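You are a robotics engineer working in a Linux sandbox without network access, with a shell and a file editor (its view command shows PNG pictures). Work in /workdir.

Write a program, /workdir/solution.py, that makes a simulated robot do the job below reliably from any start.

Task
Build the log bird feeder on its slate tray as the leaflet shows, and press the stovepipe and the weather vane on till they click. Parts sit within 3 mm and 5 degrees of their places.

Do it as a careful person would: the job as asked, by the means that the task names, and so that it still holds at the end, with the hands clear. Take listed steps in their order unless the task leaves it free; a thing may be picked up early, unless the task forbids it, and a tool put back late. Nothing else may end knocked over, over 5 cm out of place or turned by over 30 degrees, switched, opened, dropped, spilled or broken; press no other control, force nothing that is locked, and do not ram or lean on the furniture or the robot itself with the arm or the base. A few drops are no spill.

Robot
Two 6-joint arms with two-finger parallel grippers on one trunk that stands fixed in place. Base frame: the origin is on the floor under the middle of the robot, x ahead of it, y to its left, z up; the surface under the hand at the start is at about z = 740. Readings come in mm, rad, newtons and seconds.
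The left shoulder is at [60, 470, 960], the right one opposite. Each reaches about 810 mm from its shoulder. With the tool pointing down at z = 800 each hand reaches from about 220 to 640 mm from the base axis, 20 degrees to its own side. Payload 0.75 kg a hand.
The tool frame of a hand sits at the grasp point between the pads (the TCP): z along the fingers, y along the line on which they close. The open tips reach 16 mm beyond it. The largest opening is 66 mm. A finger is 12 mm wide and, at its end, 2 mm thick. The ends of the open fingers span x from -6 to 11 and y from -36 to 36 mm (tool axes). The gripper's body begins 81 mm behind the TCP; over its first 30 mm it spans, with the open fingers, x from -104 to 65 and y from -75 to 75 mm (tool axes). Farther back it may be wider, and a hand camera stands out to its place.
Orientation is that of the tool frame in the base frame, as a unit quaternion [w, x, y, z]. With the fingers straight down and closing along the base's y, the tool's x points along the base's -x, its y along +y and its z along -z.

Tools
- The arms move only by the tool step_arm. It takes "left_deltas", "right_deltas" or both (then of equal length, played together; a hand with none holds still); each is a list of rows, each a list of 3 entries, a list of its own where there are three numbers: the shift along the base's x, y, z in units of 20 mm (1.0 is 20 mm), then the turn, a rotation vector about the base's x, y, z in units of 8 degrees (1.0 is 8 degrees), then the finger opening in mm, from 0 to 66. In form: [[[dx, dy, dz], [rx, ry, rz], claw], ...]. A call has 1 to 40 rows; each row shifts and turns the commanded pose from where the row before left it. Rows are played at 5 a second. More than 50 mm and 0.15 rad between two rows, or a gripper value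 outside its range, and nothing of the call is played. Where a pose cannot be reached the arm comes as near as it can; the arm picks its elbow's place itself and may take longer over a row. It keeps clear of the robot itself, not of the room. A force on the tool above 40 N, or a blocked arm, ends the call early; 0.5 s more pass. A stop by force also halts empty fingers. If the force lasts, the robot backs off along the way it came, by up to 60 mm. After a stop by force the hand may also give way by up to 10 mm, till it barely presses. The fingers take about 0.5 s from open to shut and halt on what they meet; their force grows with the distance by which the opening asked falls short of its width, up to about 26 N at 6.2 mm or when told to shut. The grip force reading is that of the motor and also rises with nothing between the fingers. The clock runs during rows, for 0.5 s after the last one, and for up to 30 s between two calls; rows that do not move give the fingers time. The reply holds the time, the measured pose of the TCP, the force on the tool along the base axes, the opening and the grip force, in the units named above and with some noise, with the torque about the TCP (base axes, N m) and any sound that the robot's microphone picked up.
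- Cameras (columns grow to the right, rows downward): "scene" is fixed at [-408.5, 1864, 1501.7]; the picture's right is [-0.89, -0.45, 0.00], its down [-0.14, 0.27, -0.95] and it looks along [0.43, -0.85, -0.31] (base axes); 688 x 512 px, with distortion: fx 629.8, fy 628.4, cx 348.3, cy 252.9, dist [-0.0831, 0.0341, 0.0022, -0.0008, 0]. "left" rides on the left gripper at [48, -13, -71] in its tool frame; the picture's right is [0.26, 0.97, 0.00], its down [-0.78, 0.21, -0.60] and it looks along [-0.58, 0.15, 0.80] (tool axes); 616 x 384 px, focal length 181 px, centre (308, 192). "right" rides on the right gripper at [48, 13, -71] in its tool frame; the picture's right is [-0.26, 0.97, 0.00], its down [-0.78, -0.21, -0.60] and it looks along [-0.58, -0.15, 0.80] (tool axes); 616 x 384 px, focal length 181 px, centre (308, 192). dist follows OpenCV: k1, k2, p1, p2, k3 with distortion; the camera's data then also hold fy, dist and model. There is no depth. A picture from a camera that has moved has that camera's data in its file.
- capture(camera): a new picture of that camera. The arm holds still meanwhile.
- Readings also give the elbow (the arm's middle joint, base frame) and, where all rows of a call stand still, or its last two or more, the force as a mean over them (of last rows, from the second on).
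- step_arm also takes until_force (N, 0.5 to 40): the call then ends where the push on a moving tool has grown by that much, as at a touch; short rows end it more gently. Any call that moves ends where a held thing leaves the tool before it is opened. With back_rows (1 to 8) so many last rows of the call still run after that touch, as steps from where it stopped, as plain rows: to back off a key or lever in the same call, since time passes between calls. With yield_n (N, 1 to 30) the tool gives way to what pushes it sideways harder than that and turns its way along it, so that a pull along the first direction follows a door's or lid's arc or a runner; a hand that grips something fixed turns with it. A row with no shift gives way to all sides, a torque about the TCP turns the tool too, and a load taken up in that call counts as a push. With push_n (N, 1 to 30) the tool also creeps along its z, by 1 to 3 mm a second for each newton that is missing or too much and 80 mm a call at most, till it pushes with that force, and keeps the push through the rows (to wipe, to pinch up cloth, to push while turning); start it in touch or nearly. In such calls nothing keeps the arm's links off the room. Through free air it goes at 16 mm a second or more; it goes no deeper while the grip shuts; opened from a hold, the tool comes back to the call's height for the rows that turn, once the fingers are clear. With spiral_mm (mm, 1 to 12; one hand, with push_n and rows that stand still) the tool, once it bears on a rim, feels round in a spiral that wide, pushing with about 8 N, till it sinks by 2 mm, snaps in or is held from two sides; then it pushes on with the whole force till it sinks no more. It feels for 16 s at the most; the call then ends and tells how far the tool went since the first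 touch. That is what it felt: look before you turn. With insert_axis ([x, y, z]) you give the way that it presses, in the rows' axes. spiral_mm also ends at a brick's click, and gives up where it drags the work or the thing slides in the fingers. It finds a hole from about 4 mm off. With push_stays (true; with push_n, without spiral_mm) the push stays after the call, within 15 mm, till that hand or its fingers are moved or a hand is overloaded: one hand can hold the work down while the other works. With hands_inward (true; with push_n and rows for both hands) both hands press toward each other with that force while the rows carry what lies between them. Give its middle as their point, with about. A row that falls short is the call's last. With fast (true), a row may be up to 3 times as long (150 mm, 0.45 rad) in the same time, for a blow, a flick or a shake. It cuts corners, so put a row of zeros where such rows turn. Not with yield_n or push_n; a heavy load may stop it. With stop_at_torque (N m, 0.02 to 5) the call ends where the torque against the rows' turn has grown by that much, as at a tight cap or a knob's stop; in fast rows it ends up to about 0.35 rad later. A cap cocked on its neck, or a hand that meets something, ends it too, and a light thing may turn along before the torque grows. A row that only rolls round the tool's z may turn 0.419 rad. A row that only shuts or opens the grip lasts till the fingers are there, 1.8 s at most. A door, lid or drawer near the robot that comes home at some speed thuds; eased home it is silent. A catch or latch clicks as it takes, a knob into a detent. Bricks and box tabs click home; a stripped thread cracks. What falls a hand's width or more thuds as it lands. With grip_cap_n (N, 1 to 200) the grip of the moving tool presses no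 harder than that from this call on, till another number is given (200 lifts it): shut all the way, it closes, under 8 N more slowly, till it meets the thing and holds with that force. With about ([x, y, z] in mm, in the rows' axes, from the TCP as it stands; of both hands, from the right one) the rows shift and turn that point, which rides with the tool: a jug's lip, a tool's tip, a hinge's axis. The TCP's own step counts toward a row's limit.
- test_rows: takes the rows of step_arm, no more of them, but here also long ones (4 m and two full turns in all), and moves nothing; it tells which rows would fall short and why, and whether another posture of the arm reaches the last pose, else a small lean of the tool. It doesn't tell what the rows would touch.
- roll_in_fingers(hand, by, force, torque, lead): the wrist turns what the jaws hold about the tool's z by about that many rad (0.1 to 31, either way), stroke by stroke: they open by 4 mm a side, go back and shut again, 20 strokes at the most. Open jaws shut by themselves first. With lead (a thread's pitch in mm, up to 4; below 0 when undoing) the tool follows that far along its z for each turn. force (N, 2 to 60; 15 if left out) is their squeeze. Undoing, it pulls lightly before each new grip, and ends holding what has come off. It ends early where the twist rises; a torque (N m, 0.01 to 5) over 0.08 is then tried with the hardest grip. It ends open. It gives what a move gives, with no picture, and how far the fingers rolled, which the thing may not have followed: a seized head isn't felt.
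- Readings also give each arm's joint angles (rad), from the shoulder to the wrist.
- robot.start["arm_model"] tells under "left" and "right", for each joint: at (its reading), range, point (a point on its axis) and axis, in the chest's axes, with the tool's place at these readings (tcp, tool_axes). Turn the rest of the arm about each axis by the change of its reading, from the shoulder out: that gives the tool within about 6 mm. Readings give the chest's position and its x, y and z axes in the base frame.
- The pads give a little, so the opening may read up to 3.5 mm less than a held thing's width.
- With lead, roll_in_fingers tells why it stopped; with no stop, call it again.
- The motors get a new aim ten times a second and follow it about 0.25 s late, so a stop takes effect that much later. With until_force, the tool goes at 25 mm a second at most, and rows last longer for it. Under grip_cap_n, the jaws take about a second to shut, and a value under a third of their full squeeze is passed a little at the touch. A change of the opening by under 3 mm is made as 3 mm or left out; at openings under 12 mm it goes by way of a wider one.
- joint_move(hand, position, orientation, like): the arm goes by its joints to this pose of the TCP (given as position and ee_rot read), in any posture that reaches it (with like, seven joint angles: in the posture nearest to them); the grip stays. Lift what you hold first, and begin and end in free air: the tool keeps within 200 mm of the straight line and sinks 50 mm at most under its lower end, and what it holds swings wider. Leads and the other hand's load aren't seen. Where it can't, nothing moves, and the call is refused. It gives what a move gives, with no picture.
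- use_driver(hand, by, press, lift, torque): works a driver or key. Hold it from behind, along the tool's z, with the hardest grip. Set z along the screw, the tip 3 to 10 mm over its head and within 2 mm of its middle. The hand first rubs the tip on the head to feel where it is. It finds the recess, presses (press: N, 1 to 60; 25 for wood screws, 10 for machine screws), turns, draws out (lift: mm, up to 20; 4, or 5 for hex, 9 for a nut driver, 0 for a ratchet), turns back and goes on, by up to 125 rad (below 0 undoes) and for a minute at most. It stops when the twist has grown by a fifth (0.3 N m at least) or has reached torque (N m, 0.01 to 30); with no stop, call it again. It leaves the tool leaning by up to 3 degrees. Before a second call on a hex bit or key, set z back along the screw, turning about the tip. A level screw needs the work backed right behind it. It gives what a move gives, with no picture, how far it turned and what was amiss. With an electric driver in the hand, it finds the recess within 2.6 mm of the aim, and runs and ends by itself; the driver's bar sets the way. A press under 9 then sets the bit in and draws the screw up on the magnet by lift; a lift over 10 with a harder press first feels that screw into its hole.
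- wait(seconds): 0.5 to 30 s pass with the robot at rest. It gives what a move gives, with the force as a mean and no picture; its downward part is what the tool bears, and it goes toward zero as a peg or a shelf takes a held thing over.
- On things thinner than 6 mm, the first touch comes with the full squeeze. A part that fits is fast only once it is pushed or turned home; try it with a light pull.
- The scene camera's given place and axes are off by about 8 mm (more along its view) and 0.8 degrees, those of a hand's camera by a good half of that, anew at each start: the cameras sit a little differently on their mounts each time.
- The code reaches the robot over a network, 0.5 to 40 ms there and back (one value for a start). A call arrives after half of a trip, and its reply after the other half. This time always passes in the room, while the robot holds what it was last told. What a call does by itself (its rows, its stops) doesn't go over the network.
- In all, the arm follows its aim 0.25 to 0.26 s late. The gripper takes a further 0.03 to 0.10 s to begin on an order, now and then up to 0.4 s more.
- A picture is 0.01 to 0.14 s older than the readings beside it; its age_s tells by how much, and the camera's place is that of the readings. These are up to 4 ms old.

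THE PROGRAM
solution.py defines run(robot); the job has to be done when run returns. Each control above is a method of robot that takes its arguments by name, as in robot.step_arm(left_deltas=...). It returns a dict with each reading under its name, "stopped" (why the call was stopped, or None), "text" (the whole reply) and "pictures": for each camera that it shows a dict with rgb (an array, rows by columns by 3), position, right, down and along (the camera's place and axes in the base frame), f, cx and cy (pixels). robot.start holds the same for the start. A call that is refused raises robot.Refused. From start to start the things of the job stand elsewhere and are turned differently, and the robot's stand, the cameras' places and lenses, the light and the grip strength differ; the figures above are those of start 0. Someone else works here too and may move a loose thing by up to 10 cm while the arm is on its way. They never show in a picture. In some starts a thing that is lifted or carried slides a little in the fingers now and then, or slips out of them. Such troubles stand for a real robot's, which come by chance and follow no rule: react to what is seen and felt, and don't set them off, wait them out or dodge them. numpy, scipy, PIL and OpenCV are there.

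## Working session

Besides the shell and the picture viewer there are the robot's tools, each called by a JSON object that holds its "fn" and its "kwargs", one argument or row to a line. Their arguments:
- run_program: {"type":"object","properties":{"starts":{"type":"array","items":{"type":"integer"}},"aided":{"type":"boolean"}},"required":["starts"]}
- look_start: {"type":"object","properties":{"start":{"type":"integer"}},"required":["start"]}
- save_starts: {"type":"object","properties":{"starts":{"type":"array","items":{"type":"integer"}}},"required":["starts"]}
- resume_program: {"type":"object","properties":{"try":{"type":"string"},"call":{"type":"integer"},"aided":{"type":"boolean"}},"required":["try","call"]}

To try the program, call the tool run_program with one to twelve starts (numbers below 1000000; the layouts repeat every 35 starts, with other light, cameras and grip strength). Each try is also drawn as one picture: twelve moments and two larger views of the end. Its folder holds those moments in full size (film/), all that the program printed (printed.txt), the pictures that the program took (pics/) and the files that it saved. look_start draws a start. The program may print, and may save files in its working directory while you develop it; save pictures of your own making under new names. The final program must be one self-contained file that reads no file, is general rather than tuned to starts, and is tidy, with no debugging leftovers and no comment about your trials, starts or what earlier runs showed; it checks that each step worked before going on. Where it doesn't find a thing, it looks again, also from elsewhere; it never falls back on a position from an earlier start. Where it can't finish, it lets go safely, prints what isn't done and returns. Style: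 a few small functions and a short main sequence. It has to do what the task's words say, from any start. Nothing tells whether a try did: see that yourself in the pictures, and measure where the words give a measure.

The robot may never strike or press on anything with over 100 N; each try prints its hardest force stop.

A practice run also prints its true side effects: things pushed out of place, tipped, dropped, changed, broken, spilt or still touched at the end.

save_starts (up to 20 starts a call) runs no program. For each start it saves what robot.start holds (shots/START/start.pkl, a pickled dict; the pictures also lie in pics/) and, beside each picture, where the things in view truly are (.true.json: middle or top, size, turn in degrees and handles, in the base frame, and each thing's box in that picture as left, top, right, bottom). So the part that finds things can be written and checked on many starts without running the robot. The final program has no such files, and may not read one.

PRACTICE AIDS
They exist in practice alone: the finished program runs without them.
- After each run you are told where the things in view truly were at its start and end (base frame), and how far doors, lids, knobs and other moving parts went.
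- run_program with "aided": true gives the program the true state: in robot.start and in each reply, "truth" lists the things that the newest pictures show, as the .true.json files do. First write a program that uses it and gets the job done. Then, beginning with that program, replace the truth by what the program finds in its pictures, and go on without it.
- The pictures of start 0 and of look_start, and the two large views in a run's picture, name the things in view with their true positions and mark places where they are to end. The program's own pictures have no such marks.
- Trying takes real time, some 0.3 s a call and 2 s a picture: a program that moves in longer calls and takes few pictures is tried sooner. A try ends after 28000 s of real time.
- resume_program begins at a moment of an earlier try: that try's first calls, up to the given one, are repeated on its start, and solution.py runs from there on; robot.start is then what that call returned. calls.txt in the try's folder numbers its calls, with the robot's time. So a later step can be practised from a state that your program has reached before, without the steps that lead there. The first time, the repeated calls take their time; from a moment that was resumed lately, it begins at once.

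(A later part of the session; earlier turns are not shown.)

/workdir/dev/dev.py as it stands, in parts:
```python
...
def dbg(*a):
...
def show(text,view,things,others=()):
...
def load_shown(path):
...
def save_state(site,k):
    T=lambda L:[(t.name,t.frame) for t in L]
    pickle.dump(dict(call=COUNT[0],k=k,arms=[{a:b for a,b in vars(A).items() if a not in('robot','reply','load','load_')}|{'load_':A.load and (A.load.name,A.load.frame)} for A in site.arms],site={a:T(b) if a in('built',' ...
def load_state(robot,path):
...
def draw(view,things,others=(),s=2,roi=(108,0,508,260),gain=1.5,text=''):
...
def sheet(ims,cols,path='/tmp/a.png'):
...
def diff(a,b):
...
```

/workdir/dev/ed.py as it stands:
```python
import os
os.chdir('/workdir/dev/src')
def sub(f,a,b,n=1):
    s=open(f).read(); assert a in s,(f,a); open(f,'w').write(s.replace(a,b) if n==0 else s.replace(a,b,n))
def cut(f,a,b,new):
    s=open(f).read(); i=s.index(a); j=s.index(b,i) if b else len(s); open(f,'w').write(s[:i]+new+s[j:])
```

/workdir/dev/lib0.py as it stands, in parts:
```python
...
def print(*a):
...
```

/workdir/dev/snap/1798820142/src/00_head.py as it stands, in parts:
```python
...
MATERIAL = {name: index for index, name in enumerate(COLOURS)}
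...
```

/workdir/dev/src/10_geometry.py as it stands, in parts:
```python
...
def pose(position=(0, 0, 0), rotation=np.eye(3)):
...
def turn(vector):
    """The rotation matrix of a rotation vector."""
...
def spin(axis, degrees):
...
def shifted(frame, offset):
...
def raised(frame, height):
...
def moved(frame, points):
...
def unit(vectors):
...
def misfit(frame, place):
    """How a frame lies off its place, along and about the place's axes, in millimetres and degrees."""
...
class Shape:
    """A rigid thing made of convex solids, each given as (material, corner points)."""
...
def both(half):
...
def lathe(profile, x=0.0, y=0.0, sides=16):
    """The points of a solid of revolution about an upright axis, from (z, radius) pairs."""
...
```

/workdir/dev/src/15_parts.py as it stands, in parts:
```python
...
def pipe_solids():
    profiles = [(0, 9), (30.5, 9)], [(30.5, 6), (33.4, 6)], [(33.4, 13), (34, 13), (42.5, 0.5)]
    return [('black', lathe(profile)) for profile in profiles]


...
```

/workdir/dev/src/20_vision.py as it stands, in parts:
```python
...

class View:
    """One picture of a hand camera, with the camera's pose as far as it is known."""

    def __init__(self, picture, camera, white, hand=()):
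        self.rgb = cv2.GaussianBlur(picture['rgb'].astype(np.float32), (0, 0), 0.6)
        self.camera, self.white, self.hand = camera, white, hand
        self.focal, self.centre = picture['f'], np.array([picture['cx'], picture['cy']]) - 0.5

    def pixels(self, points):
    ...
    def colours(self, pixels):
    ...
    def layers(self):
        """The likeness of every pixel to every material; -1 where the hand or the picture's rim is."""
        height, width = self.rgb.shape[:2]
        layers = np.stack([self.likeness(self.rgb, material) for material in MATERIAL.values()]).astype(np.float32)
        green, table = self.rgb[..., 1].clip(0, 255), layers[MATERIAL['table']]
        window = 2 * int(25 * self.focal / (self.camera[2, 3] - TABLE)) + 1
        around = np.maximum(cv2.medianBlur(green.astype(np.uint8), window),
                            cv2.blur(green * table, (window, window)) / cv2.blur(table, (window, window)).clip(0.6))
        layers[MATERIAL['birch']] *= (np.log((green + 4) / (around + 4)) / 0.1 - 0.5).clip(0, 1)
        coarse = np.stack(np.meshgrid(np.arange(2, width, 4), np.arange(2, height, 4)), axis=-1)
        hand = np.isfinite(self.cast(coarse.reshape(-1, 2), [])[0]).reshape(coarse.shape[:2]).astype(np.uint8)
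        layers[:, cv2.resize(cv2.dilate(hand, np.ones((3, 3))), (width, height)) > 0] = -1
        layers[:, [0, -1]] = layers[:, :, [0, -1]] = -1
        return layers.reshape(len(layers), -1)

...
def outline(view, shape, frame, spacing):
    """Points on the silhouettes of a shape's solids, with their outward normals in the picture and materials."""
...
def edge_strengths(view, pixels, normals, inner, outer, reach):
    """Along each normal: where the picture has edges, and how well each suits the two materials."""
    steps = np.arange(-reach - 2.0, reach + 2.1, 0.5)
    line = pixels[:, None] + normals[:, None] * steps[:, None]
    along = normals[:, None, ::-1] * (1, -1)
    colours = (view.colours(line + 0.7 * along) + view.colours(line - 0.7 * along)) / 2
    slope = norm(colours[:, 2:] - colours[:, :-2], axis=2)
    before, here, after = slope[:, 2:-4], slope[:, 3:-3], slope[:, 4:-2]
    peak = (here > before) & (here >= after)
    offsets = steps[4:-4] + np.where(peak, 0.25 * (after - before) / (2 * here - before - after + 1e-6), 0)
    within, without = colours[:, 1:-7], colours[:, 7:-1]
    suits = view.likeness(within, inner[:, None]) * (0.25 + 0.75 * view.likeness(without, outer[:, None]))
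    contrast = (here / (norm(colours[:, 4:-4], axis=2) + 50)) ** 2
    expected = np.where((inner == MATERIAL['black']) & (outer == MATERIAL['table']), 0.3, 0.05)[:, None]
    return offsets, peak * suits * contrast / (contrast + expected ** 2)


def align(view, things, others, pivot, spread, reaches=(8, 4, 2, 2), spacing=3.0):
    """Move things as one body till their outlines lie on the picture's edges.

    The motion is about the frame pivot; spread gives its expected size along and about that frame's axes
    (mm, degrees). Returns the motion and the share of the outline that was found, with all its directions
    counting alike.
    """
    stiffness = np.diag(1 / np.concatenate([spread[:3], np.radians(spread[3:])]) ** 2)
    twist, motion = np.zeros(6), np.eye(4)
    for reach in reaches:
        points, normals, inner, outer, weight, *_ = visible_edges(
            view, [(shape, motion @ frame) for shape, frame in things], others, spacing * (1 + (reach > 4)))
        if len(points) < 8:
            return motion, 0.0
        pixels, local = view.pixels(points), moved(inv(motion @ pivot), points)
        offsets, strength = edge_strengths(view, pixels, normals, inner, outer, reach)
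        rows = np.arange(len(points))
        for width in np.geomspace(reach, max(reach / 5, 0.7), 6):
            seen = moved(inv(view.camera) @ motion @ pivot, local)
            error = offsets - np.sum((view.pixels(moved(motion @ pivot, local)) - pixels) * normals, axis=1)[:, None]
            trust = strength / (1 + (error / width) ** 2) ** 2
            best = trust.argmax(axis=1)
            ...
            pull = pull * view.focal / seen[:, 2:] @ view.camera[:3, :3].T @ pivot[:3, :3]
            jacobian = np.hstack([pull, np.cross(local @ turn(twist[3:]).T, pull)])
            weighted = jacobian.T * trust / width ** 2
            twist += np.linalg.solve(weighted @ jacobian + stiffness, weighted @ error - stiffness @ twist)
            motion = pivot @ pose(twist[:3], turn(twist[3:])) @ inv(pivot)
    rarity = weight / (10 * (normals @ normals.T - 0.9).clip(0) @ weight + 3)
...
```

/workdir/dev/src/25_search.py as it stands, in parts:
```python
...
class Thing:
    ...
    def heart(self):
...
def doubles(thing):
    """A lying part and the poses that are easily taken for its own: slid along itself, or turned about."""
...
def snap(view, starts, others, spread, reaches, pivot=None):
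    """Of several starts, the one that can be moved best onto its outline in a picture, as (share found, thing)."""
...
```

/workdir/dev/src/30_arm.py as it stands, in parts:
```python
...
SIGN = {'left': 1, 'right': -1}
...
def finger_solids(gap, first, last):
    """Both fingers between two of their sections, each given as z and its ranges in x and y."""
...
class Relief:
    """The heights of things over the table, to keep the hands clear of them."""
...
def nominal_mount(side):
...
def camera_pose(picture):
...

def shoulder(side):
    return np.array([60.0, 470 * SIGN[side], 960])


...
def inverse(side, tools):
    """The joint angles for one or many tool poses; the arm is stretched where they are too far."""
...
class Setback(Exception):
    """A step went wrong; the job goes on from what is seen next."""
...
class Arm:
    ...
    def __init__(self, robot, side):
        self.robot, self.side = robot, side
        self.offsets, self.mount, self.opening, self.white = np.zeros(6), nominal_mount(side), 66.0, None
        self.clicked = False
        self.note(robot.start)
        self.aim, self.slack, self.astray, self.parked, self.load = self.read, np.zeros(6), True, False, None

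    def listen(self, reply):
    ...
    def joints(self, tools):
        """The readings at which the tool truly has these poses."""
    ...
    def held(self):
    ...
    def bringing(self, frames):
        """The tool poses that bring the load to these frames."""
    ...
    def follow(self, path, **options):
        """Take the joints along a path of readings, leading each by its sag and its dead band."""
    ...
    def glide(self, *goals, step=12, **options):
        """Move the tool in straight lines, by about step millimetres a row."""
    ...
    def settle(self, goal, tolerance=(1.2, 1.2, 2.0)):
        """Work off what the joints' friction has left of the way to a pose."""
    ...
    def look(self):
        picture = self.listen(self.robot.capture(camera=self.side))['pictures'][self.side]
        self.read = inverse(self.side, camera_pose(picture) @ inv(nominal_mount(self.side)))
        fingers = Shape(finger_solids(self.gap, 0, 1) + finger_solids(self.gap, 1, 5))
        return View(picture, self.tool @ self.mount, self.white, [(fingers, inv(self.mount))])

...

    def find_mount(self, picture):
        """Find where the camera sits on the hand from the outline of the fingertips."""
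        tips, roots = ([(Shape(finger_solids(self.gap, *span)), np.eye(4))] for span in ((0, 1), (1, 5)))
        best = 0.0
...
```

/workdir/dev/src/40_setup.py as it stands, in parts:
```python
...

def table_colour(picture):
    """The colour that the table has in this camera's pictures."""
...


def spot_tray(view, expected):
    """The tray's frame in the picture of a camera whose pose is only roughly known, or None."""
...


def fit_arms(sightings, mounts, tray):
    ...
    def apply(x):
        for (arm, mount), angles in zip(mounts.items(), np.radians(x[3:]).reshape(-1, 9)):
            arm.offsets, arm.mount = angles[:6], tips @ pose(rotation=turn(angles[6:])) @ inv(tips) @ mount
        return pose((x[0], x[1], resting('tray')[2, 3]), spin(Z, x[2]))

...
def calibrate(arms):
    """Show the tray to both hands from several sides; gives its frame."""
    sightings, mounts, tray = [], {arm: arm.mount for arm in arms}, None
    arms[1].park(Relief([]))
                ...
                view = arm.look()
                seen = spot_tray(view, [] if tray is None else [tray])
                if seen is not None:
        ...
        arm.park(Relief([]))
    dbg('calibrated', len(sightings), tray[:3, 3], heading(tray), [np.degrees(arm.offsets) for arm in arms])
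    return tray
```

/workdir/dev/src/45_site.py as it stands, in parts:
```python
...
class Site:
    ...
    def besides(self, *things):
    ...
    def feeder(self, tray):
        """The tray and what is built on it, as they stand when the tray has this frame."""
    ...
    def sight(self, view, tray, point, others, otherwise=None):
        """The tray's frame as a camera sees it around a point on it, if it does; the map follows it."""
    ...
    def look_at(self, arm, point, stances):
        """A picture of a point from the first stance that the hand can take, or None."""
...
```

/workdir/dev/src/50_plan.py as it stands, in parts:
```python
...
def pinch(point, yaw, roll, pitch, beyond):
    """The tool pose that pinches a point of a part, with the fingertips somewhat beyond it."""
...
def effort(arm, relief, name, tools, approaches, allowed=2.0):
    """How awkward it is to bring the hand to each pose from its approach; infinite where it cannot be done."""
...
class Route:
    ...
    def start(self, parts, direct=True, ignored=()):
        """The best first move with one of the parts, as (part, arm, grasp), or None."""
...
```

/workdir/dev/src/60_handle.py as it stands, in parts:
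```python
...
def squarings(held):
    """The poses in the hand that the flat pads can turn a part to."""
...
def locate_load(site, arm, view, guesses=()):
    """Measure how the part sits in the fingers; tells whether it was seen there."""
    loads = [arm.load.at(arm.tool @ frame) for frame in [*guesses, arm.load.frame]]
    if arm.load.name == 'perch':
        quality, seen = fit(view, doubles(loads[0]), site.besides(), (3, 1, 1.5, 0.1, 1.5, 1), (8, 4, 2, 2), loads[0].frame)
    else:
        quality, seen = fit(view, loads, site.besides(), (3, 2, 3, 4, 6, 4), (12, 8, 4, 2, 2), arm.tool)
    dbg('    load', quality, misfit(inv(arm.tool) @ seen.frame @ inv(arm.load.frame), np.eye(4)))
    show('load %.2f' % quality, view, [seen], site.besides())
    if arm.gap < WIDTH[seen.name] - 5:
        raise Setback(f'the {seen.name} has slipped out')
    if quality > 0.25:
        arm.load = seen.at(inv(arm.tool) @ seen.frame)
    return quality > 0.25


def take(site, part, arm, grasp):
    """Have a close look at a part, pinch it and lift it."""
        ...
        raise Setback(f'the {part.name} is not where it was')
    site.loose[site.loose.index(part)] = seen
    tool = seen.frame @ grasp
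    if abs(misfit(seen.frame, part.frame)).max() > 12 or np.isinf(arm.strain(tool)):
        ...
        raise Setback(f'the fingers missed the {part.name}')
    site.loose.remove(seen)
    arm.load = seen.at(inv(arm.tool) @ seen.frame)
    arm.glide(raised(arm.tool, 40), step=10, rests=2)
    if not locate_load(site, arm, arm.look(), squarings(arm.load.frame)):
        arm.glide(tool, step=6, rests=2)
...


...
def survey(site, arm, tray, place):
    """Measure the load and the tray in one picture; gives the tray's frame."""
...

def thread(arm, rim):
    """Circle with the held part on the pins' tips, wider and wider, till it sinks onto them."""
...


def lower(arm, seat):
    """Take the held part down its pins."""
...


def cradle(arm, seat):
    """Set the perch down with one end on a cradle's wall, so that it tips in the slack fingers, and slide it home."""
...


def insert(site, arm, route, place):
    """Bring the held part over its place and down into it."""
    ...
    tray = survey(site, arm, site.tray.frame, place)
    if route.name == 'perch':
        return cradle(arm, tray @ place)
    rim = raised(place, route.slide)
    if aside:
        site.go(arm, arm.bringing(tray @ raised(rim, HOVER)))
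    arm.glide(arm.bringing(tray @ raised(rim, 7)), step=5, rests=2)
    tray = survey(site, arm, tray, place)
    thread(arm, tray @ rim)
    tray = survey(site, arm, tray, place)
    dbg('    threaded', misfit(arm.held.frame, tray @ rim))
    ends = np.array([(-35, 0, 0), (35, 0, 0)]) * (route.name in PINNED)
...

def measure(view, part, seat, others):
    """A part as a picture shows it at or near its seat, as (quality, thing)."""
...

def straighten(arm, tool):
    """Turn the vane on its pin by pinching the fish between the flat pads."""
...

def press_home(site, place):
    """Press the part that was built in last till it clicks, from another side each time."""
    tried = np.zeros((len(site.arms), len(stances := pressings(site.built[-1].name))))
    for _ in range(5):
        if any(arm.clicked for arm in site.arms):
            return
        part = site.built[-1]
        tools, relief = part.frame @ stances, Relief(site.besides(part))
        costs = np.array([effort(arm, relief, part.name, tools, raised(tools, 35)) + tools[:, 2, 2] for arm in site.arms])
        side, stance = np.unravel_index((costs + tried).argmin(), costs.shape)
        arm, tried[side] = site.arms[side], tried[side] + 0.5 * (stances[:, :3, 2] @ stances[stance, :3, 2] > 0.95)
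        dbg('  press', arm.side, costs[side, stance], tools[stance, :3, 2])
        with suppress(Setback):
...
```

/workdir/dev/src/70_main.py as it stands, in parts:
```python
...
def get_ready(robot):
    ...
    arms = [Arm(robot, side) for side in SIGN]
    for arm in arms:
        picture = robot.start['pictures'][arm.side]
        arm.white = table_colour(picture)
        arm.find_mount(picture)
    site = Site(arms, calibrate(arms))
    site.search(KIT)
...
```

View /tmp/a.png

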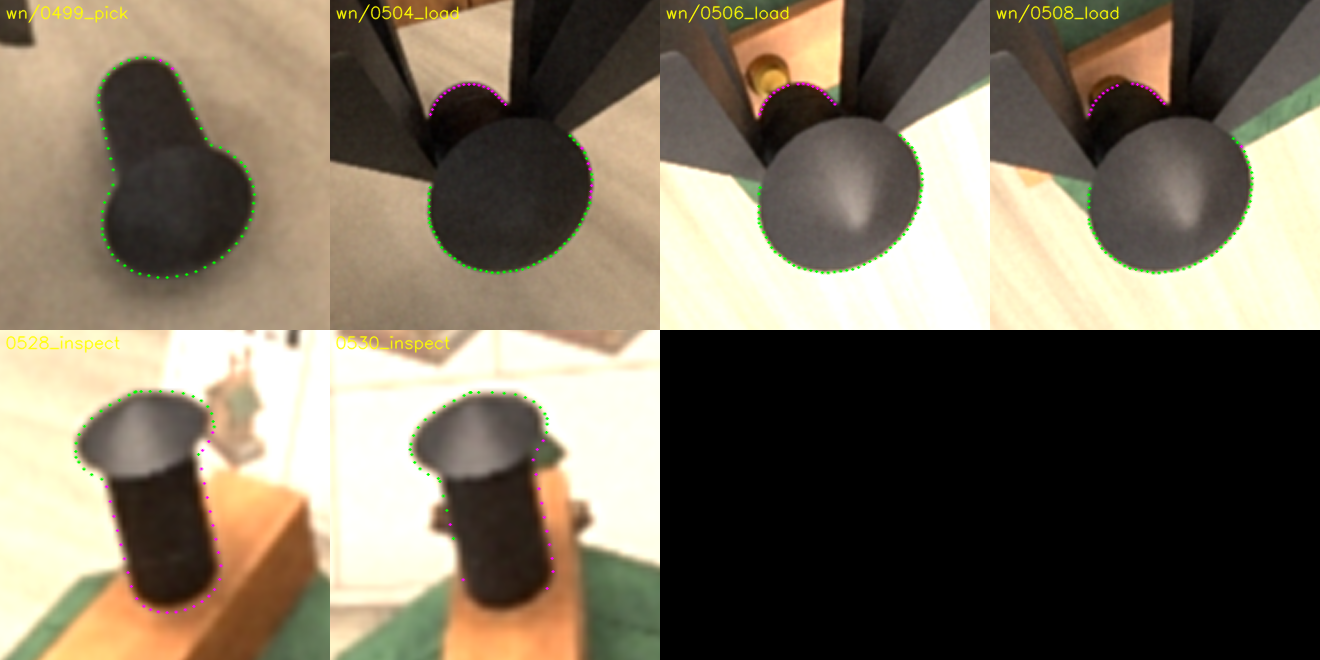

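```bash
cd /workdir/dev; cp -r src /tmp/src_before; cat > e_.py <<'E'
from ed import *
sub('00_head.py',"""    'ink':""","""    'iron': [(-0.25, 0.30), (-0.15, 0.32), (-3.5, -0.6)],
    'ink':""")
sub('15_parts.py',"return [('black', lathe(profile)) for profile in profiles]","return [('iron', lathe(profile)) for profile in profiles]")
sub('20_vision.py',"""        layers[MATERIAL['birch']] *= (np.log((green + 4) / (around + 4)) / 0.1 - 0.5).clip(0, 1)
""","""        brightness = np.log((green + 4) / (around + 4))
        layers[MATERIAL['birch']] *= (brightness / 0.1 - 0.5).clip(0, 1)
        layers[MATERIAL['iron']] *= (-brightness / 0.25 - 0.8).clip(0, 1)
""")
sub('20_vision.py',"""    expected = np.where((inner == MATERIAL['black']) & (outer == MATERIAL['table']), 0.3, 0.05)[:, None]
""","""    dark = np.isin(inner, [MATERIAL[name] for name in ('black', 'iron', 'finger')])
    expected = np.where(dark & (outer == MATERIAL['table']), 0.3, 0.05)[:, None]
""")
sub('20_vision.py',"""    (mm, degrees). Returns the motion and the share of the outline that was found, with all its directions
    counting alike.
    \"\"\"
    stiffness = np.diag(1 / np.concatenate([spread[:3], np.radians(spread[3:])]) ** 2)
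    twist, motion = np.zeros(6), np.eye(4)
""","""    (mm, degrees). A seventh unknown is by how many pixels blur widens the outline. Returns the motion and
    the share of the outline that was found, with all its directions counting alike.
    \"\"\"
    stiffness = np.diag(1 / np.concatenate([spread[:3], np.radians(spread[3:]), [BLUR[0]]]) ** 2)
    twist, motion = np.zeros(7), np.eye(4)
""")
sub('20_vision.py',"""            error = offsets - np.sum(""","""            error = offsets - twist[6] - np.sum(""")
sub('20_vision.py',"""np.cross(local @ turn(twist[3:]).T, pull)])""","""np.cross(local @ turn(twist[3:6]).T, pull), np.ones((len(pull), 1))])""")
sub('20_vision.py',"""turn(twist[3:])) @ inv(pivot)""","""turn(twist[3:6])) @ inv(pivot)""")
sub('20_vision.py',"class View:","BLUR = [0.3]\n\n\nclass View:")
E
python e_.py; cat > /tmp/t.py <<'E'
import sys; sys.path.insert(0,'/workdir/dev')
from dev import *
from multiprocessing import Pool
def one(f):
    try: v,T,O=load_shown(f)
    except Exception: return
    if len(T)!=1: return
    t=T[0];out=[]
    if t.heart[2]>760 or t.name not in('perch','long log','short log'): return
    z={'perch':746}.get(t.name,751.8);t=t.at(raised(t.frame,z-t.frame[2,3]))
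    m,found=align(v,O[:1],O[1:],pose(t.heart),(4,4,6,1,1,1),(12,8,4,2,2))
    if found<.7: return
    ref=diff(m@pose(t.heart),pose(t.heart))[2]
    for b in (.001,.15,.4):
        BLUR[0]=b;q,s=fit(v,doubles(t),O);out.append(s.frame[2,3]-z-ref)
    BLUR[0]=.001
    return t.name,f[14:26],out
if __name__=='__main__':
    with Pool(2) as p: R=[r for r in p.map(one,sorted(glob.glob('/workdir/runs/02[039]*/shown/*pick.pkl'))) if r]
    for n in ('perch','long log','short log'):
        A=np.array([r[2] for r in R if r[0]==n]);print(n,len(A),'mean',A.mean(0),'sd',A.std(0),'max',abs(A).max(0))
E
python /tmp/t.py
```

```text
perch 41 mean [-0.99 -0.65 -0.15] sd [1.36 1.08 1.29] max [5.03 4.2  3.4 ]
long log 10 mean [-1.21 -0.78 -0.45] sd [0.8  0.69 0.65] max [2.6  1.88 1.78]
short log 15 mean [-0.44 -0.12  0.1 ] sd [0.82 0.77 0.8 ] max [1.53 1.72 1.98]
```

```bash
cd /workdir/dev; cat > e_.py <<'E'
from ed import *
sub('20_vision.py',"BLUR = [0.3]\n\n\n","")
sub('20_vision.py',"[BLUR[0]]","[0.4]")
# mount
cut('30_arm.py',"\n    def find_mount(self, picture):",None,"")
sub('30_arm.py',"""        picture = self.listen(self.robot.capture(camera=self.side))['pictures'][self.side]
        self.read = inverse(self.side, camera_pose(picture) @ inv(nominal_mount(self.side)))
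""","""        self.picture = self.listen(self.robot.capture(camera=self.side))['pictures'][self.side]
        self.read = inverse(self.side, camera_pose(self.picture) @ inv(nominal_mount(self.side)))
""")
sub('30_arm.py',"return View(picture, self.tool @ self.mount,","return View(self.picture, self.tool @ self.mount,")
sub('30_arm.py',"""        self.robot, self.side = robot, side
        self.offsets, self.mount, self.opening, self.white = np.zeros(6), nominal_mount(side), 66.0, None
        self.clicked = False
""","""        self.robot, self.side, self.picture = robot, side, robot.start['pictures'][side]
        self.offsets, self.mount, self.white = np.zeros(6), nominal_mount(side), table_colour(self.picture)
        self.opening, self.clicked = 66.0, False
""")
s=open('40_setup.py').read();i=s.index('def table_colour');j=s.index('def spot_tray');tc=s[i:j]
sub('40_setup.py',tc,'''def find_mount(arm):
    """Where the camera sits on the hand, by the outline of the fingertips in its last picture."""
    tips, roots = ([(Shape(finger_solids(arm.gap, *span)), np.eye(4))] for span in ((0, 1), (1, 5)))
    fits = []
    for along in (0, -10, 10, 20):
        camera = nominal_mount(arm.side) @ pose((0, 0, along))
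        motion, found = align(View(arm.picture, camera, arm.white), tips, roots, camera,
                              (5, 5, 10, 0.15, 0.15, 0.3), (30, 16, 8, 4, 2), spacing=2)
        fits.append((found, inv(motion) @ camera))
    return max(fits, key=merit)[1]


def typical(frames):
    """The one of several frames that lies nearest to the others."""
    positions = np.array(frames)[:, :3, 3]
    return frames[norm(positions - positions[:, None], axis=2).sum(axis=1).argmin()]


''')
sub('30_arm.py',"def shoulder(side):",tc+"def shoulder(side):")
sub('40_setup.py',"""        for (arm, mount), angles in zip(mounts.items(), np.radians(x[3:]).reshape(-1, 9)):
            arm.offsets, arm.mount = angles[:6], tips @ pose(rotation=turn(angles[6:])) @ inv(tips) @ mount
""","""        for arm, angles in zip(mounts, np.radians(x[3:]).reshape(-1, 9)):
            arm.offsets, arm.mount = angles[:6], tips @ pose(rotation=turn(angles[6:])) @ inv(tips) @ typical(mounts[arm])
""")
sub('40_setup.py',"{arm: arm.mount for arm in arms}","{arm: [find_mount(arm)] for arm in arms}")
sub('40_setup.py',"""                seen = spot_tray(view,""","""                mounts[arm].append(find_mount(arm))
                seen = spot_tray(view,""")
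sub('40_setup.py',"""    dbg('calibrated',""","""    dbg('mounts', [np.array([misfit(m, nominal_mount(arm.side))[2] for m in mounts[arm]]) for arm in arms])
    dbg('calibrated',""")
cut('70_main.py',"    for arm in arms:\n        picture","    site = Site","")
# loads
cut('60_handle.py',"    if arm.load.name == 'perch':\n        quality","def take(",'''    if arm.load.name == 'perch':
        found, seen = snap(view, doubles(loads[0]), site.besides(), (3, 1, 1, 0.1, 1.5, 1), (8, 4, 2, 2), loads[0].frame)
    else:
        found, seen = snap(view, loads, site.besides(), (3, 2, 3, 4, 6, 4), (12, 8, 4, 2, 2), arm.tool)
    dbg('    load', found, misfit(inv(arm.tool) @ seen.frame @ inv(arm.load.frame), np.eye(4)))
    show('load %.2f' % found, view, [seen], site.besides())
    if arm.gap < WIDTH[seen.name] - 5:
        raise Setback(f'the {seen.name} has slipped out')
    arm.load = seen.at(inv(arm.tool) @ (seen if found > 0.4 else loads[0]).frame)
    return found > 0.4


''')
sub('60_handle.py',"    if not locate_load(site, arm, arm.look(), squarings(arm.load.frame)):","    if not locate_load(site, arm, arm.look(), squarings(arm.load.frame)) and part.name != 'perch':")
sub('60_handle.py',"    site.loose[site.loose.index(part)] = seen\n    tool = seen.frame @ grasp","    known = site.loose[site.loose.index(part)] = seen.at(raised(seen.frame, (part.heart - seen.heart)[2]))\n    tool = seen.frame @ grasp")
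sub('60_handle.py',"    site.loose.remove(seen)","    site.loose.remove(known)")
cut('60_handle.py','def thread(','def lower(','''def thread(site, arm, tray, rim):
    """Circle with the held part on the pins' tips, wider and wider, till it sinks onto them; gives the tray's frame."""
    centre = np.array([0, 0, -8.0])
    arm.glide(arm.bringing(tray @ raised(rim, -7)), step=3)
    for count in range(24):
        if count % 6 == 0:
            tray = survey(site, arm, tray, rim)
        error = (arm.held.frame - tray @ rim)[:3, 3]
        dbg('      thread', count, centre, error)
        if error[2] < -4.5:
            return survey(site, arm, tray, rim) if count % 6 else tray
        centre[:2] = (centre - (0.3 if count % 6 else 0.7) * error)[:2].clip(-6, 6)
        leads = [centre + (2 + count / 5) * spin(Z, 130 * count + angle) @ X for angle in (0, 45, 90)]
        arm.follow([arm.joints(arm.bringing(shifted(tray @ rim, lead))) for lead in leads])
    raise Setback(f'the {arm.load.name} did not go on')


''')
cut('60_handle.py','def cradle(','def insert(','')
sub('60_handle.py',"""    if route.name == 'perch':
        return cradle(arm, tray @ place)
    rim =""","""    if route.name == 'perch':
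        tool = arm.bringing(tray @ shifted(place, (-3.5, 0, 8)))
        arm.glide(raised(tool, 8), tool, step=4, rests=2)
        return arm.settle(tool, (1.2, 1.2, 3))
    rim =""")
sub('60_handle.py',"""    thread(arm, tray @ rim)
    tray = survey(site, arm, tray, place)
""","""    tray = thread(site, arm, tray, rim)
""")
cut('60_handle.py','def measure(','def straighten(','''def view_aslant(site, arm, part, place, swerve):
    """A slanting picture of a part that should be in its place and the tray's frame in it, or None for both."""
    site.loose.append(part)
    stances = product((200, 240, 300), (0,), (35, 20), np.multiply((1, 0.5), swerve * SIGN[arm.side]))
    view = site.look_at(arm, moved(site.tray.frame, place[:3, 3]), stances)
    site.loose.remove(part)
    return view, view and site.sight(view, site.tray.frame, place[:3, 3], [part])


def measure(view, part, seat, others):
    """A part as a picture shows it at or near its seat, as (quality, thing)."""
    return fit(view, [part.at(seat), part], others, (1.5, 1.5, 3, 2, 3, 3), (12, 8, 4, 2, 2), seat)


def inspect(site, arm, part, place):
    """Check, if need be from two sides, that a part sits in its place, and count it as built."""
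    best = 0.0, part
    for swerve in (0, 35):
        view, tray = view_aslant(site, arm, part, place, swerve)
        if tray is None:
            continue
        quality, seen = measure(view, part, tray @ place, site.feeder(tray) + site.loose)
        dbg('    inspect', quality, misfit(seen.frame, tray @ place))
        show('inspect %.2f' % quality, view, [seen], site.feeder(tray) + site.loose)
        if quality > 0.25 and np.all(abs(misfit(seen.frame, tray @ place)) < (4, 4, 4.5, 5, 4, 5)):
            return site.built.append(part.at(site.tray.frame @ place))
        best = max(best, (quality, seen), key=merit)
    (site.loose if best[0] > 0.25 else site.lost).append(best[1])
    raise Setback(f'the {part.name} does not sit in its place')


def stance_costs(site, part, tools):
    """For each arm, the effort of bringing its fingertips down to each of these poses at a part."""
    relief = Relief(site.besides(part))
    return np.array([effort(arm, relief, part.name, tools, raised(tools, 35)) + tools[:, 2, 2] for arm in site.arms])


def perch_heights(view, seat):
    """How far above its seat the bright top of the perch is seen against the slate, towards either end."""
    heights, skyward = np.arange(-6, 16, 0.25), unit(np.cross(X, moved(inv(seat), view.camera[:3, 3])))
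    result = []
    for end in (-1, 1):
        points = np.arange(22, 43, 2)[:, None, None] * end * X + heights[:, None] * Z + 6 * np.sign(skyward[2]) * skyward
        profile = np.median(view.colours(view.pixels(moved(seat, points)))[..., 0], axis=0)
        edge = 6 + np.argmax(profile[:-12] - profile[12:])
        result.append(heights[edge] if profile[edge - 6] > 1.35 * profile[edge + 6] else np.nan)
    return np.array(result)


def nudge(site, part, place, end):
    """Push an end of the perch off the cradle's wall with the shut fingertips, so that it drops in."""
    stances = np.array([pinch((82 * end, place[1, 3], 30.5), yaw, roll, pitch, 0)
                        for yaw, roll, pitch in product((0, 180), (0, 15, -15, 30, -30), PITCHES[:9])])
    costs = stance_costs(site, part, site.tray.frame @ stances) + [[0.3 * arm.parked] for arm in site.arms]
    if np.isfinite(costs.min()):
        side, index = np.unravel_index(costs.argmin(), costs.shape)
        arm, stance = site.arms[side], stances[index]
        site.go(arm, site.tray.frame @ raised(stance, 30), opening=24)
        tray = site.sight(arm.look(), site.tray.frame, stance[:3, 3], [part], site.tray.frame)
        arm.glide(tray @ stance, step=6, rests=2, opening=0)
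        arm.settle(tray @ stance, (4, 2, 1.5))
        arm.glide(tray @ shifted(stance, -22 * end * X), step=3, rests=2)
        dbg('    nudged', end, arm.side, diff(arm.tool, tray @ shifted(stance, -22 * end * X)))
        arm.glide(tray @ shifted(stance, (-16 * end, 0, 12)), tray @ shifted(stance, (-16 * end, 0, 45)), step=8)


def seat_perch(site, part, place):
    """Work the perch, dropped with its near end on the wall, into both cradles, and count it as built."""
    place, end = pose(place[:3, 3]), -1
    for swerve in (-35, -50, -35, -20):
        with suppress(Setback):
            nudge(site, part, place, end)
        part = part.at(site.tray.frame @ place)
        view, tray = view_aslant(site, site.arms[int(place[1, 3] < 0)], part, place, swerve)
        heights = np.full(2, np.nan) if tray is None else perch_heights(view, tray @ place)
        dbg('    perch', heights)
        show('perch', view, [part.at(site.tray.frame @ place if tray is None else tray @ place)], site.besides())
        if heights.max() < 4 and np.ptp(heights) < 2.5:
            return site.built.append(part.at(site.tray.frame @ place))
        end = np.sign(heights[1] - heights[0]) if np.ptp(heights) > 1.5 else -end
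    site.loose.append(part)
    raise Setback('the perch does not lie in its cradles')


''')
sub('60_handle.py',"""        tools, relief = part.frame @ stances, Relief(site.besides(part))
        costs = np.array([effort(arm, relief, part.name, tools, raised(tools, 35)) + tools[:, 2, 2] for arm in site.arms])
        side, stance = np.unravel_index((costs + tried).argmin(), costs.shape)
""","""        costs = stance_costs(site, part, part.frame @ stances)
        if np.isinf(costs.min()):
            break
        side, stance = np.unravel_index((costs + tried).argmin(), costs.shape)
""")
sub('60_handle.py',"costs[side, stance], tools[stance, :3, 2])","costs[side, stance], stances[stance, :3, 2])")
sub('60_handle.py',"""        press_home(site, place)
    else:
""","""        press_home(site, place)
    elif part.name == 'perch':
        seat_perch(site, part, place)
    else:
""")
E
python e_.py; sed -i "s/if a not in('robot','reply','load','load_')/if a not in('robot','reply','load','load_','picture')/" dev.py; cat > /tmp/t.py <<'E'
import sys; sys.path.insert(0,'/workdir/dev')
from dev import *
ims=[]
for f in sorted(glob.glob('/workdir/runs/02[0-9]*/shown/*inspect.pkl')):
    v,T,O=load_shown(f)
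    if T[0].name!='perch': continue
    tray=O[0].frame;y=93*np.sign(moved(inv(tray),T[0].heart)[1]);e=moved(inv(tray),v.camera[:3,3])
    if e[1]*np.sign(y)<130: continue
    h=perch_heights(v,tray@pose((0,y,22)))
    c=v.pixels(moved(tray,np.array([0,y,20.])));x0,y0=int(c[0]-85),max(int(c[1]-50),0)
    ims.append(draw(v,[],[],s=1.5,roi=(x0,y0,x0+170,y0+100),gain=200/v.white[1],text=f'{f[15:17]}/{f[23:25]} {h[0]:.1f} {h[1]:.1f}'))
print(len(ims));sheet(ims[-35:],5)
E
cd ..; python /tmp/t.py
```

```text
37
```

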